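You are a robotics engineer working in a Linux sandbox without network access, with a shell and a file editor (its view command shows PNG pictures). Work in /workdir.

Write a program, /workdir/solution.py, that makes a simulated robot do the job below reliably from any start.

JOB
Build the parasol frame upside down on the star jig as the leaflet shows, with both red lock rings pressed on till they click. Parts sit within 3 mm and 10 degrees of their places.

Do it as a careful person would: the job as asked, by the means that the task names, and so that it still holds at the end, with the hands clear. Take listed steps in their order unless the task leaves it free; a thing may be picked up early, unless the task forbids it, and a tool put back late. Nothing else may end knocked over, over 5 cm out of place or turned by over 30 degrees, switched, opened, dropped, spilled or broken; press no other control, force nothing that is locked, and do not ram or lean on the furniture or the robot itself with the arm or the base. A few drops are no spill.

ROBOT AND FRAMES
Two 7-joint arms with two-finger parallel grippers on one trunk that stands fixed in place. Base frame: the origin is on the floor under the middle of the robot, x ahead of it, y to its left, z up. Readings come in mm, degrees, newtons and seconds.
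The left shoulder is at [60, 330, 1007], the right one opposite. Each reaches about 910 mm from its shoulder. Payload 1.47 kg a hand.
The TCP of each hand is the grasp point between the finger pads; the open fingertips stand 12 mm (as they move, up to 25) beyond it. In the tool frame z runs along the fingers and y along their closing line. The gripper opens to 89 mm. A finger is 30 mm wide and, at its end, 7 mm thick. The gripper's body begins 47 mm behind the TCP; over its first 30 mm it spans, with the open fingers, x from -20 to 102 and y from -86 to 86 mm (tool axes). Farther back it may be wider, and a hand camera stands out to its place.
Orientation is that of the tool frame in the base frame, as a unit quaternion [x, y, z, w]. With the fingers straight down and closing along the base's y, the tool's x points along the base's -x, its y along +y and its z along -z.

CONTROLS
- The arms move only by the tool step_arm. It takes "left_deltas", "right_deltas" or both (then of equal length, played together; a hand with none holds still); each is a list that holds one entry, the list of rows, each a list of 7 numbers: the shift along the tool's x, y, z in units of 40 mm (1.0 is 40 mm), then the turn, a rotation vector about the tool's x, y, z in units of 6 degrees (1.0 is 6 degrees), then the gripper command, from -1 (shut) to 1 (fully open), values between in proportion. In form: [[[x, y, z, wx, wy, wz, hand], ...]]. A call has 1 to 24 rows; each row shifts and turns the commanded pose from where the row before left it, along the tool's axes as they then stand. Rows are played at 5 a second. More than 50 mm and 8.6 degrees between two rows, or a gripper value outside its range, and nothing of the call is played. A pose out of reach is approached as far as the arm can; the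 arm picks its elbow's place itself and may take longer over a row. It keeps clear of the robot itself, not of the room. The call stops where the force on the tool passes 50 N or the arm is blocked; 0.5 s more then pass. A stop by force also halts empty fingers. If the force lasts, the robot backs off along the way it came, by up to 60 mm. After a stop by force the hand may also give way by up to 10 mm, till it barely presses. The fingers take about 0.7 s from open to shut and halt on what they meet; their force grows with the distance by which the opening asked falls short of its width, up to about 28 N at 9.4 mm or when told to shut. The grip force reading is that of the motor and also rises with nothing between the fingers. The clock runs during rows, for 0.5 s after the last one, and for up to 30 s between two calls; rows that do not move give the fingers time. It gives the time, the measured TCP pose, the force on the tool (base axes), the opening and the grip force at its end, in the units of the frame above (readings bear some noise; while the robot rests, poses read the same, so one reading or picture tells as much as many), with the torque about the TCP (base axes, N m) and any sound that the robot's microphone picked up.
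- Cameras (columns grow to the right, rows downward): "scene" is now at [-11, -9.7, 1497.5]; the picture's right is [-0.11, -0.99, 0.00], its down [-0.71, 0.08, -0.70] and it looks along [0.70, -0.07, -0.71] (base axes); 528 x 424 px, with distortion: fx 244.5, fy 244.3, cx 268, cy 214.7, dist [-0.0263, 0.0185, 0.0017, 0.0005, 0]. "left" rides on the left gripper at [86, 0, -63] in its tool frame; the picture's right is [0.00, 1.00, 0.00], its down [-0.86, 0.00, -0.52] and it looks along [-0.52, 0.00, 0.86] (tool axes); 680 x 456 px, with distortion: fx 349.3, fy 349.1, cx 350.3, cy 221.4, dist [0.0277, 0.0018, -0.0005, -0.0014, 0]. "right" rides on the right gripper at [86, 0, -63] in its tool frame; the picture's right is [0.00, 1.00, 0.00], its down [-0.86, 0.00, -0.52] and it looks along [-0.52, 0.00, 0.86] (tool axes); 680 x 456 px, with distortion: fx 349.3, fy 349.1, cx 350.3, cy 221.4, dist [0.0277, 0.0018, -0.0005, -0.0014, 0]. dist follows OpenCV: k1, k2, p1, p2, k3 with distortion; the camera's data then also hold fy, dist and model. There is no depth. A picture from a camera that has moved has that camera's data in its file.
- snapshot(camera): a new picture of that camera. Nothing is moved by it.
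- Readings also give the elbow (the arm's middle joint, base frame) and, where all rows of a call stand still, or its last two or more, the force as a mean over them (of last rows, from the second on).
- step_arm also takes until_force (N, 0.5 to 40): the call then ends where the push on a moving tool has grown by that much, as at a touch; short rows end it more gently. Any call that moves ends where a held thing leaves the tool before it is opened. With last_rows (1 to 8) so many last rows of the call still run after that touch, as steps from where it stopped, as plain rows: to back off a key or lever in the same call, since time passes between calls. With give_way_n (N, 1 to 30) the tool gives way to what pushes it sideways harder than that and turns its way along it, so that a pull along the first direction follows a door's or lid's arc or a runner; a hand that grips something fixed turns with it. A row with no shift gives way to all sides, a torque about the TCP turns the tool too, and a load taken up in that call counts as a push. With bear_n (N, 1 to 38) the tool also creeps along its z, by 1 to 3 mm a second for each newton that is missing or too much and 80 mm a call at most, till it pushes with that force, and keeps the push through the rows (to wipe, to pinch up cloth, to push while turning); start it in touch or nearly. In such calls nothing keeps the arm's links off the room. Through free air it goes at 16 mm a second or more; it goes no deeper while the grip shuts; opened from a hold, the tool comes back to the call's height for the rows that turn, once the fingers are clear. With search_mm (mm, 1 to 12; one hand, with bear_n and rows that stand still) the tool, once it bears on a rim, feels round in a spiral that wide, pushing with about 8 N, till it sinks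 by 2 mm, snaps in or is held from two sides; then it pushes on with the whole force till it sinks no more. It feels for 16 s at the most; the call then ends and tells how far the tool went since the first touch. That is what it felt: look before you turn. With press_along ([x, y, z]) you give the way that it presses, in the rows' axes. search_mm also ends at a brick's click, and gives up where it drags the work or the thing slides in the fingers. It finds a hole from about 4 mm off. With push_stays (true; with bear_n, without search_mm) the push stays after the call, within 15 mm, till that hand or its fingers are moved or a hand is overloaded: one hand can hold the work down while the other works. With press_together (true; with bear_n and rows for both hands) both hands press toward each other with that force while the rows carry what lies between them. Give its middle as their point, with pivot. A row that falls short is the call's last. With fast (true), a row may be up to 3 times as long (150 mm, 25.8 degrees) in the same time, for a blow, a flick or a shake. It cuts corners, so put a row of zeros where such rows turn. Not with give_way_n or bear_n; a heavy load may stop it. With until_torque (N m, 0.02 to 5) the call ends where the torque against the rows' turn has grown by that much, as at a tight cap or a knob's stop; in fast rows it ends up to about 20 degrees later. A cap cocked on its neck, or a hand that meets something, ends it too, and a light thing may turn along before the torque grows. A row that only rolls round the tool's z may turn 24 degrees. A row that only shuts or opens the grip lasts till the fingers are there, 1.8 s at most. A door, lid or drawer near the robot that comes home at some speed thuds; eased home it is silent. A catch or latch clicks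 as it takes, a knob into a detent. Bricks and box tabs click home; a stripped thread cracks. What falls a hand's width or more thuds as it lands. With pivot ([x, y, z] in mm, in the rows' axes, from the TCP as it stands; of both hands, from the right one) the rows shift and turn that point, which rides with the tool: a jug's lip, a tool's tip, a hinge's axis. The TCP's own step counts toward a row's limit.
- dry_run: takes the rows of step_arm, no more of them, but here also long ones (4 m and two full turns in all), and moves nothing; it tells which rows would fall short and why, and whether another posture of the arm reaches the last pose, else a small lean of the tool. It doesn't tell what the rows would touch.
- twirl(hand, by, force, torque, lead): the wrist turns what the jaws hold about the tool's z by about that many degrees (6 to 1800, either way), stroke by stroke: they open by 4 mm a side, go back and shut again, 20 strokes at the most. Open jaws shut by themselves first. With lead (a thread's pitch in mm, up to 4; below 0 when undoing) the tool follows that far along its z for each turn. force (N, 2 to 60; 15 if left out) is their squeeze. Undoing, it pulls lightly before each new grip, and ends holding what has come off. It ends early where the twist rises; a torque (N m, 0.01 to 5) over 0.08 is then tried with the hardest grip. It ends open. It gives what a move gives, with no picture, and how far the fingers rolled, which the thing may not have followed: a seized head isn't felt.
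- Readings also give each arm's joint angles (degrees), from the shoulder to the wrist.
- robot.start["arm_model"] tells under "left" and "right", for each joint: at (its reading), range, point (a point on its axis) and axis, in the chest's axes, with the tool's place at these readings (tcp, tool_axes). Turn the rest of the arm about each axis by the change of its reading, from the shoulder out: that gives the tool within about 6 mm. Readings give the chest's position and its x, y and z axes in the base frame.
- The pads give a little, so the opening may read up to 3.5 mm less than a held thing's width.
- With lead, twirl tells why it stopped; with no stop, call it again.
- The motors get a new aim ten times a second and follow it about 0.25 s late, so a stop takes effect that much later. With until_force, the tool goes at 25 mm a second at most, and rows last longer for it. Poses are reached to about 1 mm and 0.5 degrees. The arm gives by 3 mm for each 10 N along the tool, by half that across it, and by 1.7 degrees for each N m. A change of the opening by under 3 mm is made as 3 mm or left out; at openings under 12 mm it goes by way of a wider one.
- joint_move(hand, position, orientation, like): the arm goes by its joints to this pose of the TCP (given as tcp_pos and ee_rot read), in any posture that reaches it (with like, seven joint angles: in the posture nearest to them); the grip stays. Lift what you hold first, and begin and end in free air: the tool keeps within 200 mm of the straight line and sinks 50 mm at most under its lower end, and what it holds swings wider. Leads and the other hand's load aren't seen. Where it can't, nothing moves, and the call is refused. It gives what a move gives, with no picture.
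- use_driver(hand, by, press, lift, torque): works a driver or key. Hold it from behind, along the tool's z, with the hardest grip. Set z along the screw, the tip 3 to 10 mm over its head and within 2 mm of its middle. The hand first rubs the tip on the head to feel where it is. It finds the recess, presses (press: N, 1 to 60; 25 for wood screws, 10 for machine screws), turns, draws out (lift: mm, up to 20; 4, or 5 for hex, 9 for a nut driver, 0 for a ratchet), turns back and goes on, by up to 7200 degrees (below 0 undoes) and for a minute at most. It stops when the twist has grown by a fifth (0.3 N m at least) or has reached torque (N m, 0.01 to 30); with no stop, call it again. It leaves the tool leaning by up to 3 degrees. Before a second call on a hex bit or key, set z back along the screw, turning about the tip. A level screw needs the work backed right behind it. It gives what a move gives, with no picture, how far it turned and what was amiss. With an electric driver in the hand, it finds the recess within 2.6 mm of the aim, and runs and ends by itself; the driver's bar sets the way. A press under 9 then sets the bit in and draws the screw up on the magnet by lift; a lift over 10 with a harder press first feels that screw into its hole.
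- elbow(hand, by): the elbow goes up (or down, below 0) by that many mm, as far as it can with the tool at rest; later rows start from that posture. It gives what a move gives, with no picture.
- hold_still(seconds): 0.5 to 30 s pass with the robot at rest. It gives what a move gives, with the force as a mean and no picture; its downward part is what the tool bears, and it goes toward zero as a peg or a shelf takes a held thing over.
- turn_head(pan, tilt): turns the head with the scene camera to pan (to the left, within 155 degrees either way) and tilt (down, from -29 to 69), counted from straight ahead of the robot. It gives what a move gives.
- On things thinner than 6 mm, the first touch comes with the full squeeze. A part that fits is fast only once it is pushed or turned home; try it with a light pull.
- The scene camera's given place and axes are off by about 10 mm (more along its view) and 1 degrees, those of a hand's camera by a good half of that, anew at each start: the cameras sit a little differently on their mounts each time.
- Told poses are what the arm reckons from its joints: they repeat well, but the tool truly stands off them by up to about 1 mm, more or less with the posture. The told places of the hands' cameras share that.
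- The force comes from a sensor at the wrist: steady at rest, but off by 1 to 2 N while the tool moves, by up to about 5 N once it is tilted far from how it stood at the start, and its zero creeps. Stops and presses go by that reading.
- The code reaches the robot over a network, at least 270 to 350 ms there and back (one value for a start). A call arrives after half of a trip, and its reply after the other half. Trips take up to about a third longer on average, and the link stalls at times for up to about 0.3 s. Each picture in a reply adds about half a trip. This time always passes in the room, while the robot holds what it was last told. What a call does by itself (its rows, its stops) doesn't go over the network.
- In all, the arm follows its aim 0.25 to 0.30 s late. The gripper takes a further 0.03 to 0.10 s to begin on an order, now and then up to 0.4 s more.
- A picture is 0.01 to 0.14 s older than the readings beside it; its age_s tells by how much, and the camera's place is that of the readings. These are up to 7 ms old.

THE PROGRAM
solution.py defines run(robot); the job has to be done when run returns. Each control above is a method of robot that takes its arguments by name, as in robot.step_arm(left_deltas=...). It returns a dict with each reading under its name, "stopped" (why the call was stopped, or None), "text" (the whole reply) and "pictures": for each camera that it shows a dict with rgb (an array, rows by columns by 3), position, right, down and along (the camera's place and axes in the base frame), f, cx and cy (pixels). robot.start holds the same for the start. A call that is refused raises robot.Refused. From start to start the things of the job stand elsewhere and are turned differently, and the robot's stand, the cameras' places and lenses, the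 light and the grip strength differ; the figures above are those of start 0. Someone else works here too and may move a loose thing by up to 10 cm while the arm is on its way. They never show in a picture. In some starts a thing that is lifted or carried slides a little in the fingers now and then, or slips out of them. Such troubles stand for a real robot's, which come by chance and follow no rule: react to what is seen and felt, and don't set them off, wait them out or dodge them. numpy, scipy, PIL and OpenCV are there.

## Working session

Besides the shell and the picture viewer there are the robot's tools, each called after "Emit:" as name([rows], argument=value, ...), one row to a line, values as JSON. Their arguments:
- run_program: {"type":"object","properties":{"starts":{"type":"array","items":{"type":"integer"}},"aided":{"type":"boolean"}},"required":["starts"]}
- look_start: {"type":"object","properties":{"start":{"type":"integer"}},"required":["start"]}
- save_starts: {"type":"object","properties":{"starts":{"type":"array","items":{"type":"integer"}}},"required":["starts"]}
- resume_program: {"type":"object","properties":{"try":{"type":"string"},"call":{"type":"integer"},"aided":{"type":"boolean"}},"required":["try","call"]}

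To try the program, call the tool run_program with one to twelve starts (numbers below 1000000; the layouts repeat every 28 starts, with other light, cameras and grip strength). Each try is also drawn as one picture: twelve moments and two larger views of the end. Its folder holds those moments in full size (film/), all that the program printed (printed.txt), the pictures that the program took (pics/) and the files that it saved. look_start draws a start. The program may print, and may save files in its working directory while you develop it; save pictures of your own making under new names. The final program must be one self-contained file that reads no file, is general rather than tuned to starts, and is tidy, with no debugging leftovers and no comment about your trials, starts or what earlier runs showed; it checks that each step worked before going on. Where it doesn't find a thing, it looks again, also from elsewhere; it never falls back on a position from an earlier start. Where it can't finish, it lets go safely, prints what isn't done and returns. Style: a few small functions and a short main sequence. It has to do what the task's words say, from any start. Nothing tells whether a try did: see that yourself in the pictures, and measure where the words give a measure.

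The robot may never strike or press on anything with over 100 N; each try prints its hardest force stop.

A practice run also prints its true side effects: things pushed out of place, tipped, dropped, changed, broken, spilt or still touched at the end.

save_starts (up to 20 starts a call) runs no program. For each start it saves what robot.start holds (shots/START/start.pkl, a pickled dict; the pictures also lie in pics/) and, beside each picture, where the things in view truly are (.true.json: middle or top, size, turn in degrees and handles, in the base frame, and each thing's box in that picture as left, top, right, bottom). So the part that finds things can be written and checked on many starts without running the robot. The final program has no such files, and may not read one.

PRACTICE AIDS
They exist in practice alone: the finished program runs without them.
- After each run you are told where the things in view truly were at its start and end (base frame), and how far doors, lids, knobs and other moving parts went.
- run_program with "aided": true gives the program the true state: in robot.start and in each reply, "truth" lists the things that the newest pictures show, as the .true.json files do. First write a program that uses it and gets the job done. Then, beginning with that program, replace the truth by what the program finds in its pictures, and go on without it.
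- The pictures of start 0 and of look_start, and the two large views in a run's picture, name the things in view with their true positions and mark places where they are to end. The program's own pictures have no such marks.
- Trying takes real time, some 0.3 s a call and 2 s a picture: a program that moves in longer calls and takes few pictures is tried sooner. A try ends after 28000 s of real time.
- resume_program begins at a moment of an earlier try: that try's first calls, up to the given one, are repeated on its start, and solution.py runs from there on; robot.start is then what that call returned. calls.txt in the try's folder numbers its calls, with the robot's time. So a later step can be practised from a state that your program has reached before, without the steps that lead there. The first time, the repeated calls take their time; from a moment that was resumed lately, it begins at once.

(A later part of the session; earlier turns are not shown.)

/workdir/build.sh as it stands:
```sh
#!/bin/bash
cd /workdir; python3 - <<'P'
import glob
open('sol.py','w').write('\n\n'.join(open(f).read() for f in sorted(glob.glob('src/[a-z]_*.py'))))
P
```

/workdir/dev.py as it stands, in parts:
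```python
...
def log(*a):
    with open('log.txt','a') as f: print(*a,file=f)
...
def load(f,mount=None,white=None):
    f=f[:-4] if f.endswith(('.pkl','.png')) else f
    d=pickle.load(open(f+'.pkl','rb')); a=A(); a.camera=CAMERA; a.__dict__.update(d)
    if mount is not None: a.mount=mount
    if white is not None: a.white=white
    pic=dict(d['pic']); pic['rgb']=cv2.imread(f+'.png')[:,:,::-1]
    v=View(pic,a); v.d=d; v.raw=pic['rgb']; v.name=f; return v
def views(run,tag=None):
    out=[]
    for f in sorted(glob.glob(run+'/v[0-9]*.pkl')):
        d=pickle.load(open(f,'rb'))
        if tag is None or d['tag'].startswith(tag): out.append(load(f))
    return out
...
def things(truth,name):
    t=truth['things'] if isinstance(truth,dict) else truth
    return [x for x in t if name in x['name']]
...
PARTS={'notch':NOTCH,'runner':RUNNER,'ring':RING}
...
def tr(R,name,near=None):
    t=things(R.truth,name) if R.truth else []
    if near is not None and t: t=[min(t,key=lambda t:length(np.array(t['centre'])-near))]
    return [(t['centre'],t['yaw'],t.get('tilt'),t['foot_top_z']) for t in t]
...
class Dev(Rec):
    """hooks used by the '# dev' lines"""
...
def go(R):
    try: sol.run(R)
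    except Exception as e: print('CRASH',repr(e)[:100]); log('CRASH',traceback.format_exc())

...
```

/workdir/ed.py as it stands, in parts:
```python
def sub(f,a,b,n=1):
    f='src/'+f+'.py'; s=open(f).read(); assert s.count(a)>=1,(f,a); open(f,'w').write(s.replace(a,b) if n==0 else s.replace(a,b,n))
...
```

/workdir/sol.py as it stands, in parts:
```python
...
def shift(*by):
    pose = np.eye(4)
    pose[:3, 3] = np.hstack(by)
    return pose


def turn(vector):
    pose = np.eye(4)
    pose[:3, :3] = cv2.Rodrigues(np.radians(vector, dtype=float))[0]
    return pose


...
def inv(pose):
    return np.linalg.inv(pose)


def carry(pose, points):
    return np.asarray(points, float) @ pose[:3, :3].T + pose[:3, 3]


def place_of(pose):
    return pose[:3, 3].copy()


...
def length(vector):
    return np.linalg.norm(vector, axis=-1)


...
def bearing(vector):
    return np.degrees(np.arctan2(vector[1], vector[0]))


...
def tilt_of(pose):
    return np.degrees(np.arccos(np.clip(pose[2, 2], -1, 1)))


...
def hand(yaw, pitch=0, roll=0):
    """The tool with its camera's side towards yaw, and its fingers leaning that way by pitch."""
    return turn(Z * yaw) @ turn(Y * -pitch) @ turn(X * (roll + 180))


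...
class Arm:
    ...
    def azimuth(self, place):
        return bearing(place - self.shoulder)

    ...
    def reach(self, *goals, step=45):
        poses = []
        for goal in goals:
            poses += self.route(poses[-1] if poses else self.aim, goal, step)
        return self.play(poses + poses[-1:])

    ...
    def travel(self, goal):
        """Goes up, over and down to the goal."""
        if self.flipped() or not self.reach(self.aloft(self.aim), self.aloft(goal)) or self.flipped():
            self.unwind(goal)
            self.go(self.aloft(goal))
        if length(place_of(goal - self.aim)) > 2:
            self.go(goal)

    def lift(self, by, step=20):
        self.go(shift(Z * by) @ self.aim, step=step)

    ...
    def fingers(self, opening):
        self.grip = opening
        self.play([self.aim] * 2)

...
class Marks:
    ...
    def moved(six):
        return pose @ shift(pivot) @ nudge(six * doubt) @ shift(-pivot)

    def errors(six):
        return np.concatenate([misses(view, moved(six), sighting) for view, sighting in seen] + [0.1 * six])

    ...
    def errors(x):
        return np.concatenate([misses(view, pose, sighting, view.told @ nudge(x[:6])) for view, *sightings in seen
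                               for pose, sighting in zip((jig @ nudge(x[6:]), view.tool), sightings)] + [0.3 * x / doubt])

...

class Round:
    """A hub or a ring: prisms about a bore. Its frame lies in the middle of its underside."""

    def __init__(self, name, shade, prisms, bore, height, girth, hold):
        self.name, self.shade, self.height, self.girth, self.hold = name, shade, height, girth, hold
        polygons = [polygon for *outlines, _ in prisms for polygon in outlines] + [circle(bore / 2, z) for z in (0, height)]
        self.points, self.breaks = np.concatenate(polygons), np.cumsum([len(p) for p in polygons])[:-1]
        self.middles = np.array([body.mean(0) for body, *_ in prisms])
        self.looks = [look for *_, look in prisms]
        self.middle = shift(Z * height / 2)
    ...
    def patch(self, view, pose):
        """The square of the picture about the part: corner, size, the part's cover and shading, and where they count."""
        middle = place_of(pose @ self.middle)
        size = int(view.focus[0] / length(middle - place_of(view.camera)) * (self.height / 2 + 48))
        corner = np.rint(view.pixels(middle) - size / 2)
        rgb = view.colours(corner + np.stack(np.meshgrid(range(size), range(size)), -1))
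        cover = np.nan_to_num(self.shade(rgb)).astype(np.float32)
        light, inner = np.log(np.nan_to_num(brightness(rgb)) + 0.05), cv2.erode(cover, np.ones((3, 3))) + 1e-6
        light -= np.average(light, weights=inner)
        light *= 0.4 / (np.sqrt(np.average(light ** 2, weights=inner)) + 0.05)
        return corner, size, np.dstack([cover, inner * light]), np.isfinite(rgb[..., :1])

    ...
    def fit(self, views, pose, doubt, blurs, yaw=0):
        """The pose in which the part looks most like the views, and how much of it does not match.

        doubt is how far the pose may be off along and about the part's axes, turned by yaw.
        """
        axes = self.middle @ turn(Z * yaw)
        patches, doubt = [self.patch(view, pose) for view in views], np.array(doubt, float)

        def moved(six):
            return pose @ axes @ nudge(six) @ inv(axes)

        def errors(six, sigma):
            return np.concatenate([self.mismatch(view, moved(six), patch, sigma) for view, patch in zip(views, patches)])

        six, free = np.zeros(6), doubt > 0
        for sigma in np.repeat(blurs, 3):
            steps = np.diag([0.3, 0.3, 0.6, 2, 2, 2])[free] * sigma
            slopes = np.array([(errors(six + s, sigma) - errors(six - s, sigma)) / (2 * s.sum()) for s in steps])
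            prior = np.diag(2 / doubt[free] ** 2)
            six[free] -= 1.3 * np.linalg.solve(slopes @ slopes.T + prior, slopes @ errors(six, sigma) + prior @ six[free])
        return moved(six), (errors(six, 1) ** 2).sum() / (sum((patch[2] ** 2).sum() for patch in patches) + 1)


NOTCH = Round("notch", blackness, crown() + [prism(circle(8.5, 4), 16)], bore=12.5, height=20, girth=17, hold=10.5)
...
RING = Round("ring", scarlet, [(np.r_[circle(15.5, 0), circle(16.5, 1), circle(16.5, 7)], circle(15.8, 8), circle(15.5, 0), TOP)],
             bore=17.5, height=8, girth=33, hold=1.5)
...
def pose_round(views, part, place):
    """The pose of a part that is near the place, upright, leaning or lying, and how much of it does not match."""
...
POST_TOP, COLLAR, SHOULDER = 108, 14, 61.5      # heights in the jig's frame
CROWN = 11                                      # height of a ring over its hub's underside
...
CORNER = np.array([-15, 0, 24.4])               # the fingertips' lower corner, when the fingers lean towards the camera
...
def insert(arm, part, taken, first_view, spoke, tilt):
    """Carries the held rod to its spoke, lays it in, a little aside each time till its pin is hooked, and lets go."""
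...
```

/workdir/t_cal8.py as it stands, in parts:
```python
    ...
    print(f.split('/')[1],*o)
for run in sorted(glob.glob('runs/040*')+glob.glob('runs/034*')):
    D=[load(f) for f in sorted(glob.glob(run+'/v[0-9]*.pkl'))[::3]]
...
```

```bash
cd /workdir && grep -n "DROP\|LIES\|TROUBLE\|RES" runs/047_start6/log.txt | cut -c1-170; echo; grep -n -B4 "LIES" runs/047_start6/log.txt | grep "#" | cut -c1-110 | tail -32; grep -h "LIES" runs/047_start1/log.txt runs/047_start22/log.txt | cut -c1-150
```

```text
39:DROP 11 21 [436.46 154.71 925.  ]
41:TROUBLE notch the fingers are empty
44:LIES [('wide notch', [433.0, 167.0, 750.0], 0), ('wide runner', [610.0, -281.0, 762.0], 33)]
72:DROP 5 16 [443.98 144.47 925.  ]
74:TROUBLE notch the fingers are empty
77:LIES [('wide notch', [435.0, 157.0, 750.0], 0), ('wide runner', [610.0, -281.0, 762.0], 33)]
105:DROP 6 17 [455.36 122.08 925.  ]
107:TROUBLE notch the fingers are empty
110:LIES [('wide notch', [433.0, 114.0, 752.0], 134), ('wide runner', [610.0, -281.0, 762.0], 33)]
136:DROP 3 15 [446.61 125.59 925.  ]
138:TROUBLE notch the fingers are empty
141:LIES [('wide notch', [431.0, 165.0, 750.0], 0), ('wide runner', [610.0, -281.0, 762.0], 33)]
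167:DROP 8 13 [484.45  35.62 925.  ]
169:TROUBLE notch the fingers are empty
172:LIES [('wide notch', [505.0, 7.0, 758.0], 166), ('wide runner', [610.0, -281.0, 762.0], 33)]
202:TROUBLE notch none was found
205:LIES [('wide notch', [505.0, 7.0, 758.0], 166), ('wide runner', [610.0, -281.0, 762.0], 33)]
226:TROUBLE notch none was found
229:LIES [('wide notch', [505.0, 7.0, 758.0], 166), ('wide runner', [610.0, -281.0, 762.0], 33)]
250:TROUBLE notch none was found
253:LIES [('wide notch', [505.0, 7.0, 758.0], 166), ('wide runner', [610.0, -281.0, 762.0], 33)]

40-#34 step_arm left n=21  t=81.5 [512.8, -5.5, 925.4] F [0.2, 0.5, -0.2] w 0.0 gf 21.8 j [130, -61, -97, 126,
42-#35 step_arm left n=2  t=83.1 [512.7, -5.3, 925.3] F [0.3, 0.5, -0.3] w 10.0 gf 0.1 j [130, -61, -97, 126, 
43-#36 step_arm left n=2  t=84.3 [512.7, -5.3, 925.3] F [0.3, 0.5, -0.1] w 10.0 gf 0.0 j [130, -61, -97, 126, 
73-#61 step_arm left n=16  t=132.8 [507.2, -10.1, 925.7] F [-0.1, -0.2, -0.2] w 0.0 gf 22.5 j [176, -20, -119,
75-#62 step_arm left n=2  t=134.3 [507.0, -10.0, 925.7] F [-0.1, -0.1, -0.2] w 10.0 gf 0.0 j [176, -20, -119, 
76-#63 step_arm left n=2  t=135.6 [507.0, -10.0, 925.7] F [-0.1, 0.0, -0.2] w 10.0 gf 0.0 j [176, -20, -119, 1
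106-#88 step_arm left n=17  t=186.7 [509.9, -7.7, 924.8] F [-0.4, 0.2, 0.1] w 0.0 gf 22.7 j [97, 13, -65, 129,
108-#89 step_arm left n=2  t=188.2 [509.9, -7.6, 924.8] F [-0.3, 0.1, 0.0] w 10.0 gf 0.0 j [97, 13, -65, 129, 
109-#90 step_arm left n=2  t=189.6 [509.9, -7.6, 924.8] F [-0.5, 0.1, 0.1] w 10.0 gf 0.0 j [97, 13, -65, 129, 
137-#113 step_arm left n=15  t=238.2 [510.4, -14.9, 925.5] F [-0.2, -0.9, -0.2] w 0.0 gf 22.6 j [36, 9, 9, 122
139-#114 step_arm left n=2  t=239.8 [510.3, -14.7, 925.4] F [-0.2, -0.9, -0.2] w 10.0 gf 0.1 j [36, 9, 9, 122,
140-#115 step_arm left n=2  t=241.1 [510.3, -14.7, 925.4] F [-0.1, -0.9, -0.2] w 10.0 gf 0.0 j [36, 9, 9, 122,
168-#138 step_arm left n=13  t=288.6 [508.4, -14.6, 925.1] F [-0.6, -0.9, -0.6] w 0.0 gf 22.4 j [-61, -32, 100
170-#139 step_arm left n=2  t=290.0 [508.5, -14.3, 925.1] F [-0.2, -0.7, -0.3] w 10.0 gf 0.1 j [-61, -32, 100,
171-#140 step_arm left n=2  t=291.3 [508.5, -14.3, 925.1] F [-0.2, -0.7, -0.3] w 10.0 gf 0.1 j [-61, -32, 100,
201-#168 look v049 left find notch
203-#169 step_arm left n=2  t=350.5 [411.5, -180.5, 1025.9] F [-0.1, -0.3, 0.0] w 88.4 gf 0.0 j [41, 8, 15, 11
204-#170 step_arm left n=2  t=351.8 [411.5, -180.4, 1025.9] F [-0.1, -0.2, -0.1] w 88.4 gf 0.1 j [41, 8, 15, 1
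225-#190 look v058 left find notch
227-#191 step_arm left n=2  t=391.6 [410.1, -180.8, 1025.3] F [-0.1, -1.2, -0.4] w 88.4 gf 0.1 j [43, 7, 13, 1
228-#192 step_arm left n=2  t=392.9 [410.1, -180.8, 1025.3] F [0.0, -1.2, -0.4] w 88.4 gf 0.1 j [43, 7, 13, 11
249-#212 look v067 left find notch
251-#213 step_arm left n=2  t=432.9 [411.0, -181.0, 1026.4] F [0.2, -0.8, -0.1] w 88.4 gf 0.1 j [49, 7, 7, 111
252-#214 step_arm left n=2  t=434.1 [411.0, -181.0, 1026.4] F [0.3, -0.9, -0.1] w 88.4 gf 0.1 j [49, 7, 7, 111
LIES [('wide notch', [521.0, 108.0, 750.0], 0), ('wide runner', [426.0, -471.0, 758.0], 0)]
LIES [('wide notch', [537.0, 20.0, 756.0], 0), ('wide runner', [426.0, -471.0, 758.0], 0)]
LIES [('wide notch', [535.0, -1.0, 756.0], 0), ('wide runner', [426.0, -471.0, 758.0], 0)]
LIES [('wide notch', [536.0, 0.0, 756.0], 0), ('wide runner', [426.0, -471.0, 758.0], 0)]
LIES [('wide notch', [549.0, -38.0, 756.0], 0), ('wide runner', [426.0, -471.0, 758.0], 0)]
LIES [('wide notch', [549.0, -38.0, 756.0], 0), ('wide runner', [426.0, -471.0, 758.0], 0)]
LIES [('wide notch', [549.0, -38.0, 756.0], 0), ('wide runner', [426.0, -471.0, 758.0], 0)]
LIES [('wide notch', [549.0, -38.0, 756.0], 0), ('wide runner', [426.0, -471.0, 758.0], 0)]
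LIES [('wide notch', [590.0, 33.0, 756.0], 0), ('wide runner', [442.0, -353.0, 758.0], 0)]
LIES [('wide notch', [574.0, 29.0, 756.0], 0), ('wide runner', [442.0, -353.0, 758.0], 0)]
LIES [('wide notch', [570.0, -7.0, 756.0], 0), ('wide runner', [442.0, -353.0, 758.0], 0)]
LIES [('wide notch', [569.0, -8.0, 756.0], 0), ('wide runner', [442.0, -353.0, 758.0], 0)]
LIES [('wide notch', [543.0, -21.0, 756.0], 0), ('wide runner', [442.0, -353.0, 758.0], 0)]
```

```bash
cd /workdir && cat ed.py t_lie.py | head -60; python3 - <<'P'
import json,glob,numpy as np
for s in range(28):
    fs=glob.glob(f'shots/{s}/pics/*scene*.true.json')
    if not fs: continue
    t=json.load(open(fs[0])); t=t['things'] if isinstance(t,dict) else t
    j=[x for x in t if 'jig' in x['name']][0]['centre']
    print(s,j[:2],[(x['name'][5:8],round(x['centre'][0]-j[0]),round(x['centre'][1]-j[1]),x.get('tilt')) for x in t if 'wide' in x['name']])
P
```

```text
def sub(f,a,b,n=1):
    f='src/'+f+'.py'; s=open(f).read(); assert s.count(a)>=1,(f,a); open(f,'w').write(s.replace(a,b) if n==0 else s.replace(a,b,n))
def between(f,a,b,new):
    f='src/'+f+'.py'; s=open(f).read(); i=s.index(a); j=s.index(b,i) if b else len(s); open(f,'w').write(s[:i]+new+s[j:])
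from dev import *
sol.log=lambda *x:0
ims=[]
for run in sys.argv[1:]:
  fs=sorted(glob.glob('runs/'+run+'/v[0-9]*.pkl')); D=[pickle.load(open(f,'rb')) for f in fs]
  for i,d in enumerate(D):
    w=d['tag'].split()
    if len(w)!=2 or w[0]!='pre' or w[1] not in PARTS: continue
    part=PARTS[w[1]]; vs=[load(fs[j]) for j in(i-2,i-1)]; t=things(D[i-1]['truth'],w[1])
    if not t: continue
    t=min(t,key=lambda t:length(np.array(t['centre'])-place_of(vs[1].tool))); t0=time.time()
    P,m=pose_round(vs,part,np.array(t['centre'],float)+[2,-2,2])
    print(run,w[1],t['centre'],t.get('tilt'),place_of(P@part.middle),round(tilt_of(P)),round(float(m),2),round(time.time()-t0,1))
    ims+=[overlay(v,part,P,'') for v in vs]
mosaic(ims,n=12)
0 [615.0, -65.0] [('not', -163, 278, 0), ('run', 73, -376, 0)]
1 [565.0, -65.0] [('not', -129, 376, 0), ('run', -139, -406, 0)]
2 [665.0, 35.0] [('not', -124, 385, 17), ('run', -176, -351, 0)]
3 [565.0, -115.0] [('not', -116, 321, 0), ('run', -127, -294, 0)]
4 [515.0, -65.0] [('not', -164, 240, 0), ('run', -176, -356, 0)]
5 [446.0, 35.0] [('not', -93, 236, 0), ('run', -102, -289, 0)]
6 [515.0, -15.0] [('not', -164, 342, 17), ('run', 95, -266, 33)]
7 [615.0, -65.0] [('not', -164, 392, 0), ('run', -81, -398, 0)]
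8 [515.0, -15.0] [('not', -123, 392, 17), ('run', -85, -389, 36)]
9 [665.0, -65.0] [('not', -115, 330, 0), ('run', -151, -269, 0)]
10 [665.0, -65.0] [('not', -154, 367, 29), ('run', -171, -269, 0)]
11 [577.0, -9.0] [('not', -114, 382, 17), ('run', -142, -364, 0)]
12 [565.0, 35.0] [('not', -163, 325, 0), ('run', -158, -380, 35)]
13 [415.0, -15.0] [('not', -117, 250, 0), ('run', 67, -391, 0)]
14 [615.0, 85.0] [('not', -141, 286, 0), ('run', -107, -384, 27)]
15 [565.0, 35.0] [('not', -167, 375, 19), ('run', -91, -405, 0)]
16 [615.0, -115.0] [('not', -131, 343, 0), ('run', -157, -378, 34)]
17 [665.0, -15.0] [('not', -132, 341, 0), ('run', -146, -401, 0)]
18 [665.0, -115.0] [('not', -125, 214, 0), ('run', -105, -351, 0)]
19 [565.0, 85.0] [('not', -150, 343, 38), ('run', -127, -277, 0)]
20 [615.0, -65.0] [('not', -165, 326, 0), ('run', -163, -278, 34)]
21 [565.0, -15.0] [('not', -142, 273, 0), ('run', 74, -405, 0)]
22 [615.0, -15.0] [('not', -164, 245, 0), ('run', -173, -338, 0)]
23 [715.0, -15.0] [('not', -161, 290, 35), ('run', -180, -362, 0)]
24 [615.0, -15.0] [('not', -152, 339, 0), ('run', -130, -338, 30)]
25 [615.0, -15.0] [('not', -164, 251, 0), ('run', -76, -398, 0)]
26 [565.0, 35.0] [('not', -163, 337, 16), ('run', -133, -409, 0)]
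27 [665.0, 85.0] [('not', -163, 334, 0), ('run', -142, -406, 0)]
```

```bash
cd /workdir && cp -r src old/src_049 && cp sol.py old/sol_049.py && python3 - <<'P'
from ed import *
sub('b_round','''class Round:
''','''def on_table(cover):
    """The convex part of a patch that bare ground spans. The floor beyond the table's edge looks like a hub."""
    ground = cv2.morphologyEx(np.uint8(cover < 0.3), cv2.MORPH_OPEN, np.ones((5, 5)))
    return ground.any() and cv2.fillConvexPoly(ground, cv2.convexHull(cv2.findNonZero(ground)), 1) > 0


class Round:
''')
sub('b_round','''        cover = np.nan_to_num(self.shade(rgb)).astype(np.float32)
''','''        cover = np.nan_to_num(self.shade(rgb)).astype(np.float32)
        valid = np.isfinite(rgb[..., 0]) & on_table(cover)
        cover *= valid
''')
sub('b_round','np.dstack([cover, inner * light]), np.isfinite(rgb[..., :1])','np.dstack([cover, inner * light]), valid[..., None]')
sub('b_round','return moved(six), (errors(six, 1) ** 2).sum() / (sum((patch[2] ** 2).sum() for patch in patches) + 1)','return moved(six), ((errors(six, 1) ** 2).sum() + 10) / (sum((patch[2] ** 2).sum() for patch in patches) + 10)')
P
./build.sh; cat > t_edge.py <<'P'
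from dev import *
import importlib.util
sp=importlib.util.spec_from_file_location('oldsol','old/sol_049.py'); old=importlib.util.module_from_spec(sp); sp.loader.exec_module(old)
sol.log=old.log=lambda *x:0
OLD={'notch':old.NOTCH,'runner':old.RUNNER,'ring':old.RING}
for ns in ((25,26,27),(34,35,36),(7,8,9),(19,20,21)):
    vs=[load(f'runs/048_start8/v{n:03d}') for n in ns]; t=things(vs[-1].d['truth'],'notch')[0]
    t0=time.time(); P,m=pose_round(vs,NOTCH,np.array(t['centre'],float)+[2,-2,2]); print(t['centre'],t['yaw'],t['tilt'],place_of(P@NOTCH.middle),round(tilt_of(P)),bearing(P[:,0]).round(),m,time.time()-t0)
    print('  empty',pose_round(vs,NOTCH,np.array(t['centre'],float)+[-10,60,2])[1])
# how much of the patch is newly masked in normal views
for run in sorted(glob.glob('runs/044*')+glob.glob('runs/040*')):
    out=[]
    for v in views(run):
        w=v.d['tag'].split()
        if len(w)==2 and w[1] in PARTS and w[0] in('pre','inhand','after') and v.d['truth']:
            ts=things(v.d['truth'],w[1])
            if not ts: continue
            t=min(ts,key=lambda t:length(np.array(t['centre'])-place_of(v.tool))); T=shift(t['centre'])@inv(PARTS[w[1]].middle)
            a=PARTS[w[1]].patch(v,T); b=OLD[w[1]].patch(v,T)
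            out.append(f"{w[0][0]}{w[1][:2]}:{1-a[2][...,0].sum()/(b[2][...,0].sum()+1e-6):.2f}")
    print(run,' '.join(o for o in out if not o.endswith('0.00')),len(out))
P
python3 t_edge.py
```

```text
[311.0, -49.0, 750.0] -89.0 0 [310.54 -49.46 751.05] 1 32.0 0.07191513 7.29846978187561
  empty 0.67796797
[311.0, -49.0, 750.0] -89.0 0 [310.35 -49.37 750.74] 2 32.0 0.10448121 7.279386758804321
  empty 0.6884865
[392.0, 377.0, 752.0] 88.0 17 [392.15 376.28 752.61] 14 28.0 0.1083174 6.711223840713501
  empty 39.053013
[424.0, -29.0, 756.0] -130.0 0 [423.42 -29.68 755.61] 3 -10.0 0.10828482 6.79439902305603
  empty 8.074466
runs/040_start30 aru:1.00 aru:1.00 iru:0.10 pri:1.00 iri:1.00 iri:0.31 24
runs/040_start35 pri:1.00 iri:1.00 iri:0.46 pri:1.00 iri:1.00 iri:0.43 pri:1.00 iri:1.00 iri:0.30 pri:1.00 iri:1.00 iri:0.46 pri:1.00 iri:1.00 iri:0.42 pri:1.00 iri:1.00 iri:0.32 pri:1.00 iri:1.00 iri:0.47 pri:1.00 iri:1.00 iri:0.27 43
runs/040_start44 pri:1.00 pri:1.00 iri:1.00 iri:0.22 17
runs/040_start45 iri:0.29 16
runs/040_start51 iri:0.29 16
runs/040_start53 ano:1.00 ano:1.00 ano:1.00 ano:1.00 ano:1.00 ano:1.00 ano:1.00 31
runs/044_start53 pri:1.00 iri:1.00 iri:0.26 16
runs/044_start71 pri:1.00 iri:1.00 iri:0.22 16
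runs/044_start75 iri:1.00 16
runs/044_start76 ari:1.00 iri:0.37 18
```

```bash
cd /workdir && cat > t_edge2.py <<'P'
from dev import *
import importlib.util
sp=importlib.util.spec_from_file_location('oldsol','old/sol_049.py'); old=importlib.util.module_from_spec(sp); sp.loader.exec_module(old)
OLD={'notch':old.NOTCH,'runner':old.RUNNER,'ring':old.RING}
for run in sorted(glob.glob('runs/044*')+glob.glob('runs/040*')+glob.glob('runs/034*')):
    out=[]
    for v in views(run):
        w=v.d['tag'].split()
        if len(w)==2 and w[1] in PARTS and w[0] in('pre','inhand','after'):
            part=PARTS[w[1]]
            if w[0]=='after': T=v.d['jig']@shift(Z*((COLLAR if v.d['side']=='left' else SHOULDER)+(CROWN if part is RING else 0)))
            else: T=shift(carry(v.tool,CORNER)-Z*(part.hold+(50 if w[0]=='pre' else 0)))
            a=part.patch(v,T); b=OLD[w[1]].patch(v,T); s=b[2][...,0].sum()
            out.append(f"{w[0][0]}{w[1][:2]}:{(s-a[2][...,0].sum())/(s+1e-6):.2f}")
    print(run,' '.join(o for o in out if not o.endswith('0.00')),len(out))
P
python3 t_edge2.py
```

```text
runs/034_start18  12
runs/034_start23 pru:0.01 16
runs/034_start27  16
runs/034_start9  16
runs/040_start30 aru:0.01 aru:0.01 iru:0.11 24
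runs/040_start35  43
runs/040_start44  17
runs/040_start45  16
runs/040_start51  16
runs/040_start53 ino:0.06 ino:0.03 31
runs/044_start53  16
runs/044_start71  16
runs/044_start75  16
runs/044_start76  18
```

```bash
cd /workdir && cat >> dev.py <<'P'

def layer(R,times,seed=0,names=('notch','runner'),limit=2):
    """drops a hub, turned over, on bare table or plate instead of threading it; gives up early"""
    th=sol.thread; rng=np.random.default_rng(seed); R.left=times; R.fails=0
    def thread(arm,part,held,height):
        if part.name not in names or not R.left: return th(arm,part,held,height)
        R.left-=1; P=place_of(arm.jig)+[rng.uniform(-150,-110),arm.outward*rng.uniform(130,200),0]; P[0]=max(P[0],400)
        p=rng.uniform(50,75); yaw=arm.azimuth(P)-arm.outward*rng.uniform(20,60)
        arm.travel(shift(P[:2],935)@hand(yaw,p)@turn(Z*179)); arm.reach(shift(-Z*55)@arm.aim); arm.fingers(45); arm.lost_at=place_of(arm.aim); arm.lift(50)
    sol.thread=thread
    ex=sol.examine_round
    def examine_round(arm,part,place):
        r=ex(arm,part,place); log('   TRUE',tr(R,part.name,place), None if r[0] is None else place_of(r[0]@part.middle)); return r
    sol.examine_round=examine_round
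    su=sol.set_upright
    def set_upright(arm,pose): R.left=0; return su(arm,pose)
    sol.set_upright=set_upright
    lg=sol.let_go
    def let_go(arm):
        lg(arm); R.fails+=1
        if R.fails>limit: raise RuntimeError('enough')
    sol.let_go=let_go
P
cat > solution.py <<'P'
import sys; sys.path.insert(0,'/workdir')
from dev import *
def run(robot):
    R=Dev(robot); seed=int(robot.start['left_tcp_pos'][0]*10)
    if seed%3: R.first=10; R.last_step=11
    else: R.last_step=1
    layer(R,3,seed); go(R)
P
```

```text
(no output)
```

Emit:
run_program(starts=[0,1,7,9,11,12,21,25], aided=true)

```text
start 0: the program ran to its end; ended at 418 s after 166 calls; force stops 0; side effects: none; picture: runs/050_start0/film.png
truly, at the start (base frame, mm): star jig middle [615.0, -65.0, 797.0], turned -90.0 degrees; wide notch middle [452.0, 213.0, 750.0], turned 8.0 degrees; wide runner middle [688.0, -441.0, 767.0], turned 123.0 degrees; curved rib middle [630.0, 266.0, 785.0], turned 1.0 degrees; silver stretcher middle [621.0, -293.0, 761.0], turned -9.0 degrees; curved rib middle [631.0, 240.0, 785.0], turned 1.0 degrees; silver stretcher middle [617.0, -318.0, 761.0], turned -9.0 degrees; curved rib middle [631.0, 214.0, 785.0], turned 1.0 degrees; silver stretcher middle [613.0, -344.0, 761.0], turned -9.0 degrees; curved rib middle [631.0, 188.0, 785.0], turned 1.0 degrees; silver stretcher middle [609.0, -370.0, 761.0], turned -9.0 degrees; curved rib middle [631.0, 162.0, 785.0], turned 1.0 degrees; silver stretcher middle [605.0, -395.0, 761.0], turned -9.0 degrees; curved rib middle [632.0, 136.0, 785.0], turned 1.0 degrees; silver stretcher middle [601.0, -421.0, 761.0], turned -9.0 degrees; red lock ring middle [505.0, 289.0, 751.0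], turned 98.0 degrees
truly, at the end (base frame, mm): star jig middle [615.0, -65.0, 797.0], turned -90.0 degrees; wide notch middle [452.0, 213.0, 750.0], turned 8.0 degrees; curved rib middle [630.0, 266.0, 785.0], turned 1.0 degrees; curved rib middle [631.0, 240.0, 785.0], turned 1.0 degrees; curved rib middle [631.0, 214.0, 785.0], turned 1.0 degrees; curved rib middle [631.0, 188.0, 785.0], turned 1.0 degrees; curved rib middle [631.0, 162.0, 785.0], turned 1.0 degrees; curved rib middle [632.0, 136.0, 785.0], turned 1.0 degrees; red lock ring middle [505.0, 289.0, 751.0], turned 98.0 degrees; red lock ring middle [505.0, -300.0, 753.0], turned -99.0 degrees; stretcher holder middle [592.0, -354.0, 752.0], turned -99.0 degrees; square blue handle middle [635.0, -935.0, 777.0], turned -90.0 degrees
runner: none was found
runner: none was found
runner: the fingers are empty
CRASH RuntimeError('enough')

start 1: the program ran to its end; ended at 373 s after 145 calls; force stops 0; side effects: none; picture: runs/050_start1/film.png
truly, at the start (base frame, mm): star jig middle [565.0, -65.0, 797.0], turned -90.0 degrees; wide notch middle [436.0, 311.0, 759.0], turned 59.0 degrees; wide runner middle [426.0, -471.0, 758.0], turned 50.0 degrees; curved rib middle [563.0, 311.0, 785.0], turned 7.0 degrees; silver stretcher middle [562.0, -269.0, 761.0], turned 2.0 degrees; curved rib middle [566.0, 286.0, 785.0], turned 7.0 degrees; silver stretcher middle [562.0, -295.0, 761.0], turned 2.0 degrees; curved rib middle [569.0, 260.0, 785.0], turned 7.0 degrees; silver stretcher middle [563.0, -321.0, 761.0], turned 2.0 degrees; curved rib middle [573.0, 234.0, 785.0], turned 7.0 degrees; silver stretcher middle [564.0, -347.0, 761.0], turned 2.0 degrees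; curved rib middle [576.0, 208.0, 785.0], turned 7.0 degrees; silver stretcher middle [565.0, -373.0, 761.0], turned 2.0 degrees; curved rib middle [579.0, 182.0, 785.0], turned 7.0 degrees; silver stretcher middle [566.0, -399.0, 761.0], turned 2.0 degrees; red lock ring middle [443.0, 248.0, 753.0], turned 73.0 degrees
truly, at the end (base frame, mm): star jig middle [565.0, -65.0, 797.0], turned -90.0 degrees; wide notch middle [436.0, 311.0, 759.0], turned 59.0 degrees; wide runner middle [565.0, -65.0, 826.0], turned -154.0 degrees; curved rib middle [563.0, 311.0, 785.0], turned 7.0 degrees; curved rib middle [566.0, 286.0, 785.0], turned 7.0 degrees; curved rib middle [569.0, 260.0, 785.0], turned 7.0 degrees; curved rib middle [573.0, 234.0, 785.0], turned 7.0 degrees; curved rib middle [576.0, 208.0, 785.0], turned 7.0 degrees; curved rib middle [579.0, 182.0, 785.0], turned 7.0 degrees; red lock ring middle [443.0, 248.0, 753.0], turned 73.0 degrees; red lock ring middle [471.0, -268.0, 753.0], turned -7.0 degrees; stretcher holder middle [545.0, -335.0, 752.0], turned -88.0 degrees; curved rib holder middle [541.0, 243.0, 775.0], turned -83.0 degrees

start 7: the program ran to its end; ended at 415 s after 166 calls; force stops 0; side effects: none; picture: runs/050_start7/film.png
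truly, at the start (base frame, mm): star jig middle [615.0, -65.0, 797.0], turned -90.0 degrees; wide notch middle [451.0, 327.0, 750.0], turned -169.0 degrees; wide runner middle [534.0, -463.0, 758.0], turned 72.0 degrees; curved rib middle [622.0, 269.0, 785.0], turned -3.0 degrees; silver stretcher middle [633.0, -272.0, 761.0], turned 2.0 degrees; curved rib middle [621.0, 243.0, 785.0], turned -3.0 degrees; silver stretcher middle [634.0, -298.0, 761.0], turned 2.0 degrees; curved rib middle [619.0, 217.0, 785.0], turned -3.0 degrees; silver stretcher middle [635.0, -324.0, 761.0], turned 2.0 degrees; curved rib middle [618.0, 191.0, 785.0], turned -3.0 degrees; silver stretcher middle [636.0, -350.0, 761.0], turned 2.0 degrees; curved rib middle [616.0, 165.0, 785.0], turned -3.0 degrees; silver stretcher middle [637.0, -376.0, 761.0], turned 2.0 degrees; curved rib middle [615.0, 139.0, 785.0], turned -3.0 degrees; silver stretcher middle [638.0, -402.0, 761.0], turned 2.0 degrees; red lock ring middle [626.0, 252.0, 753.0], turned -141.0 degrees
truly, at the end (base frame, mm): star jig middle [615.0, -65.0, 797.0], turned -90.0 degrees; wide notch middle [615.0, -65.0, 770.0], turned -30.0 degrees; wide runner middle [534.0, -463.0, 758.0], turned 72.0 degrees; curved rib middle [622.0, 269.0, 785.0], turned -3.0 degrees; silver stretcher middle [633.0, -272.0, 761.0], turned 2.0 degrees; curved rib middle [621.0, 243.0, 785.0], turned -3.0 degrees; silver stretcher middle [634.0, -298.0, 761.0], turned 2.0 degrees; curved rib middle [619.0, 217.0, 785.0], turned -3.0 degrees; silver stretcher middle [635.0, -324.0, 761.0], turned 2.0 degrees; curved rib middle [618.0, 191.0, 785.0], turned -3.0 degrees; silver stretcher middle [636.0, -350.0, 761.0], turned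 2.0 degrees; curved rib middle [616.0, 165.0, 785.0], turned -3.0 degrees; silver stretcher middle [637.0, -376.0, 761.0], turned 2.0 degrees; curved rib middle [615.0, 139.0, 785.0], turned -3.0 degrees; silver stretcher middle [638.0, -402.0, 761.0], turned 2.0 degrees; red lock ring middle [626.0, 252.0, 753.0], turned -141.0 degrees

start 9: the program ran to its end; ended at 304 s after 116 calls; force stops 0; side effects: par runner on the floor; picture: runs/050_start9/film.png
truly, at the start (base frame, mm): star jig middle [665.0, -65.0, 797.0], turned -90.0 degrees; wide notch middle [550.0, 265.0, 759.0], turned -90.0 degrees; wide runner middle [514.0, -334.0, 758.0], turned -171.0 degrees; curved rib middle [675.0, 290.0, 785.0], turned 0.0 degrees; silver stretcher middle [718.0, -305.0, 761.0], turned -10.0 degrees; curved rib middle [675.0, 264.0, 785.0], turned 0.0 degrees; curved rib middle [675.0, 238.0, 785.0], turned 0.0 degrees; curved rib middle [675.0, 212.0, 785.0], turned 0.0 degrees; silver stretcher middle [705.0, -382.0, 761.0], turned -10.0 degrees; curved rib middle [675.0, 186.0, 785.0], turned 0.0 degrees; silver stretcher middle [701.0, -408.0, 761.0], turned -10.0 degrees; curved rib middle [675.0, 160.0, 785.0], turned 0.0 degrees; silver stretcher middle [696.0, -434.0, 761.0], turned -10.0 degrees; red lock ring middle [501.0, 163.0, 744.0], turned 12.0 degrees; red lock ring middle [602.0, -311.0, 753.0], turned -100.0 degrees
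truly, at the end (base frame, mm): star jig middle [665.0, -65.0, 797.0], turned -90.0 degrees; wide notch middle [550.0, 265.0, 759.0], turned -90.0 degrees; wide runner middle [514.0, -677.0, 13.0], turned -95.0 degrees; curved rib middle [675.0, 290.0, 785.0], turned 0.0 degrees; silver stretcher middle [718.0, -305.0, 761.0], turned -10.0 degrees; curved rib middle [675.0, 264.0, 785.0], turned 0.0 degrees; silver stretcher middle [714.0, -331.0, 761.0], turned -10.0 degrees; curved rib middle [675.0, 238.0, 785.0], turned 0.0 degrees; silver stretcher middle [709.0, -357.0, 761.0], turned -10.0 degrees; curved rib middle [675.0, 212.0, 785.0], turned 0.0 degrees; silver stretcher middle [705.0, -382.0, 761.0], turned -10.0 degrees; curved rib middle [675.0, 186.0, 785.0], turned 0.0 degrees; silver stretcher middle [701.0, -408.0, 761.0], turned -10.0 degrees; curved rib middle [675.0, 160.0, 785.0], turned 0.0 degrees; silver stretcher middle [696.0, -434.0, 761.0], turned -10.0 degrees; red lock ring middle [501.0, 163.0, 744.0], turned 12.0 degrees
runner: the fingers are empty
runner: it has fallen over where it cannot be set up
runner: it has fallen over where it cannot be set up
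CRASH RuntimeError('enough')

start 11: the program ran to its end; ended at 364 s after 144 calls; force stops 0; side effects: none; picture: runs/050_start11/film.png
truly, at the start (base frame, mm): star jig middle [577.0, -9.0, 797.0], turned -172.0 degrees; wide notch middle [463.0, 373.0, 752.0], turned 58.0 degrees; wide runner middle [435.0, -373.0, 758.0], turned -43.0 degrees; curved rib middle [625.0, 340.0, 785.0], turned 0.0 degrees; silver stretcher middle [631.0, -224.0, 761.0], turned -2.0 degrees; curved rib middle [625.0, 314.0, 785.0], turned 0.0 degrees; silver stretcher middle [630.0, -250.0, 761.0], turned -2.0 degrees; curved rib middle [625.0, 288.0, 785.0], turned 0.0 degrees; silver stretcher middle [629.0, -276.0, 761.0], turned -2.0 degrees; curved rib middle [625.0, 262.0, 785.0], turned 0.0 degrees; silver stretcher middle [628.0, -302.0, 761.0], turned -2.0 degrees; curved rib middle [625.0, 236.0, 785.0], turned 0.0 degrees; silver stretcher middle [627.0, -328.0, 761.0], turned -2.0 degrees; curved rib middle [625.0, 210.0, 785.0], turned 0.0 degrees; silver stretcher middle [626.0, -354.0, 761.0], turned -2.0 degrees; red lock ring middle [632.0, 225.0, 753.0], turned -18.0 degrees
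truly, at the end (base frame, mm): star jig middle [577.0, -9.0, 797.0], turned -172.0 degrees; wide notch middle [463.0, 373.0, 752.0], turned 58.0 degrees; wide runner middle [577.0, -9.0, 826.0], turned -172.0 degrees; curved rib middle [625.0, 340.0, 785.0], turned 0.0 degrees; silver stretcher middle [631.0, -224.0, 761.0], turned -2.0 degrees; curved rib middle [625.0, 314.0, 785.0], turned 0.0 degrees; silver stretcher middle [630.0, -250.0, 761.0], turned -2.0 degrees; curved rib middle [625.0, 288.0, 785.0], turned 0.0 degrees; silver stretcher middle [629.0, -276.0, 761.0], turned -2.0 degrees; curved rib middle [625.0, 262.0, 785.0], turned 0.0 degrees; silver stretcher middle [628.0, -302.0, 761.0], turned -2.0 degrees; curved rib middle [625.0, 236.0, 785.0], turned 0.0 degrees; curved rib middle [625.0, 210.0, 785.0], turned 0.0 degrees; red lock ring middle [632.0, 225.0, 753.0], turned -18.0 degrees; red lock ring middle [502.0, -225.0, 753.0], turned -20.0 degrees; curved rib holder middle [595.0, 275.0, 775.0], turned -90.0 degrees

start 12: the program ran to its end; ended at 380 s after 149 calls; force stops 0; side effects: none; picture: runs/050_start12/film.png
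truly, at the start (base frame, mm): star jig middle [565.0, 35.0, 797.0], turned -90.0 degrees; wide notch middle [402.0, 360.0, 750.0], turned -37.0 degrees; wide runner middle [407.0, -345.0, 762.0], turned -113.0 degrees; curved rib middle [575.0, 390.0, 785.0], turned 0.0 degrees; silver stretcher middle [584.0, -225.0, 761.0], turned -13.0 degrees; curved rib middle [575.0, 364.0, 785.0], turned 0.0 degrees; silver stretcher middle [579.0, -250.0, 761.0], turned -13.0 degrees; curved rib middle [575.0, 338.0, 785.0], turned 0.0 degrees; silver stretcher middle [573.0, -275.0, 761.0], turned -13.0 degrees; curved rib middle [575.0, 312.0, 785.0], turned 0.0 degrees; silver stretcher middle [567.0, -301.0, 761.0], turned -13.0 degrees; curved rib middle [575.0, 286.0, 785.0], turned 0.0 degrees; silver stretcher middle [561.0, -326.0, 761.0], turned -13.0 degrees; curved rib middle [575.0, 260.0, 785.0], turned 0.0 degrees; silver stretcher middle [556.0, -351.0, 761.0], turned -13.0 degrees; red lock ring middle [450.0, 285.0, 753.0], turned -90.0 degrees
truly, at the end (base frame, mm): star jig middle [565.0, 35.0, 797.0], turned -90.0 degrees; wide notch middle [565.0, 35.0, 770.0], turned -151.0 degrees; wide runner middle [407.0, -345.0, 762.0], turned -113.0 degrees; curved rib middle [575.0, 390.0, 785.0], turned 0.0 degrees; silver stretcher middle [584.0, -225.0, 761.0], turned -13.0 degrees; curved rib middle [575.0, 364.0, 785.0], turned 0.0 degrees; silver stretcher middle [579.0, -250.0, 761.0], turned -13.0 degrees; curved rib middle [575.0, 338.0, 785.0], turned 0.0 degrees; silver stretcher middle [573.0, -275.0, 761.0], turned -13.0 degrees; curved rib middle [575.0, 312.0, 785.0], turned 0.0 degrees; curved rib middle [575.0, 286.0, 785.0], turned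 0.0 degrees; curved rib middle [575.0, 260.0, 785.0], turned 0.0 degrees; red lock ring middle [450.0, 285.0, 753.0], turned -90.0 degrees; red lock ring middle [461.0, -200.0, 753.0], turned 179.0 degrees; curved rib holder middle [545.0, 325.0, 775.0], turned -90.0 degrees; stretcher holder middle [552.0, -284.0, 752.0], turned -103.0 degrees

start 21: the program ran to its end; ended at 351 s after 137 calls; force stops 0; side effects: none; picture: runs/050_start21/film.png
truly, at the start (base frame, mm): star jig middle [565.0, -15.0, 797.0], turned -90.0 degrees; wide notch middle [423.0, 258.0, 759.0], turned 152.0 degrees; wide runner middle [639.0, -420.0, 758.0], turned 52.0 degrees; curved rib middle [575.0, 316.0, 785.0], turned -4.0 degrees; silver stretcher middle [538.0, -237.0, 761.0], turned -1.0 degrees; curved rib middle [574.0, 290.0, 785.0], turned -4.0 degrees; silver stretcher middle [537.0, -263.0, 761.0], turned -1.0 degrees; curved rib middle [572.0, 264.0, 785.0], turned -4.0 degrees; silver stretcher middle [537.0, -289.0, 761.0], turned -1.0 degrees; curved rib middle [570.0, 238.0, 785.0], turned -4.0 degrees; silver stretcher middle [536.0, -315.0, 761.0], turned -1.0 degrees; curved rib middle [569.0, 212.0, 785.0], turned -4.0 degrees; silver stretcher middle [535.0, -341.0, 761.0], turned -1.0 degrees; curved rib middle [567.0, 187.0, 785.0], turned -4.0 degrees; silver stretcher middle [535.0, -367.0, 761.0], turned -1.0 degrees; red lock ring middle [578.0, 378.0, 744.0], turned 63.0 degrees
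truly, at the end (base frame, mm): star jig middle [565.0, -15.0, 797.0], turned -90.0 degrees; wide notch middle [423.0, 258.0, 759.0], turned 152.0 degrees; wide runner middle [565.0, -15.0, 826.0], turned 90.0 degrees; curved rib middle [575.0, 316.0, 785.0], turned -4.0 degrees; curved rib middle [574.0, 290.0, 785.0], turned -4.0 degrees; curved rib middle [572.0, 264.0, 785.0], turned -4.0 degrees; silver stretcher middle [537.0, -289.0, 761.0], turned -1.0 degrees; curved rib middle [570.0, 238.0, 785.0], turned -4.0 degrees; silver stretcher middle [536.0, -315.0, 761.0], turned -1.0 degrees; curved rib middle [569.0, 212.0, 785.0], turned -4.0 degrees; silver stretcher middle [535.0, -341.0, 761.0], turned -1.0 degrees; curved rib middle [567.0, 187.0, 785.0], turned -4.0 degrees; silver stretcher middle [535.0, -367.0, 761.0], turned -1.0 degrees; red lock ring middle [578.0, 378.0, 744.0], turned 63.0 degrees; red lock ring middle [439.0, -246.0, 753.0], turned 149.0 degrees; stretcher holder middle [518.0, -302.0, 752.0], turned -91.0 degrees

start 25: the program ran to its end; ended at 419 s after 166 calls; force stops 0; side effects: none; picture: runs/050_start25/film.png
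truly, at the start (base frame, mm): star jig middle [615.0, -15.0, 797.0], turned -90.0 degrees; wide notch middle [451.0, 236.0, 750.0], turned 180.0 degrees; wide runner middle [539.0, -413.0, 758.0], turned 107.0 degrees; curved rib middle [625.0, 340.0, 785.0], turned 0.0 degrees; silver stretcher middle [654.0, -220.0, 761.0], turned -3.0 degrees; curved rib middle [625.0, 314.0, 785.0], turned 0.0 degrees; silver stretcher middle [653.0, -246.0, 761.0], turned -3.0 degrees; curved rib middle [625.0, 288.0, 785.0], turned 0.0 degrees; silver stretcher middle [651.0, -272.0, 761.0], turned -3.0 degrees; curved rib middle [625.0, 262.0, 785.0], turned 0.0 degrees; silver stretcher middle [650.0, -298.0, 761.0], turned -3.0 degrees; curved rib middle [625.0, 236.0, 785.0], turned 0.0 degrees; silver stretcher middle [649.0, -324.0, 761.0], turned -3.0 degrees; curved rib middle [625.0, 210.0, 785.0], turned 0.0 degrees; silver stretcher middle [648.0, -350.0, 761.0], turned -3.0 degrees; red lock ring middle [458.0, 373.0, 744.0], turned 43.0 degrees
truly, at the end (base frame, mm): star jig middle [615.0, -15.0, 797.0], turned -90.0 degrees; wide notch middle [615.0, -15.0, 770.0], turned -30.0 degrees; wide runner middle [539.0, -413.0, 758.0], turned 107.0 degrees; curved rib middle [625.0, 340.0, 785.0], turned 0.0 degrees; silver stretcher middle [654.0, -220.0, 761.0], turned -3.0 degrees; curved rib middle [625.0, 314.0, 785.0], turned 0.0 degrees; silver stretcher middle [653.0, -246.0, 761.0], turned -3.0 degrees; curved rib middle [625.0, 288.0, 785.0], turned 0.0 degrees; silver stretcher middle [651.0, -272.0, 761.0], turned -3.0 degrees; curved rib middle [625.0, 262.0, 785.0], turned 0.0 degrees; silver stretcher middle [650.0, -298.0, 761.0], turned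 -3.0 degrees; curved rib middle [625.0, 236.0, 785.0], turned 0.0 degrees; silver stretcher middle [649.0, -324.0, 761.0], turned -3.0 degrees; curved rib middle [625.0, 210.0, 785.0], turned 0.0 degrees; silver stretcher middle [648.0, -350.0, 761.0], turned -3.0 degrees; red lock ring middle [458.0, 373.0, 744.0], turned 43.0 degrees
notch: the fingers met something on their way down
```

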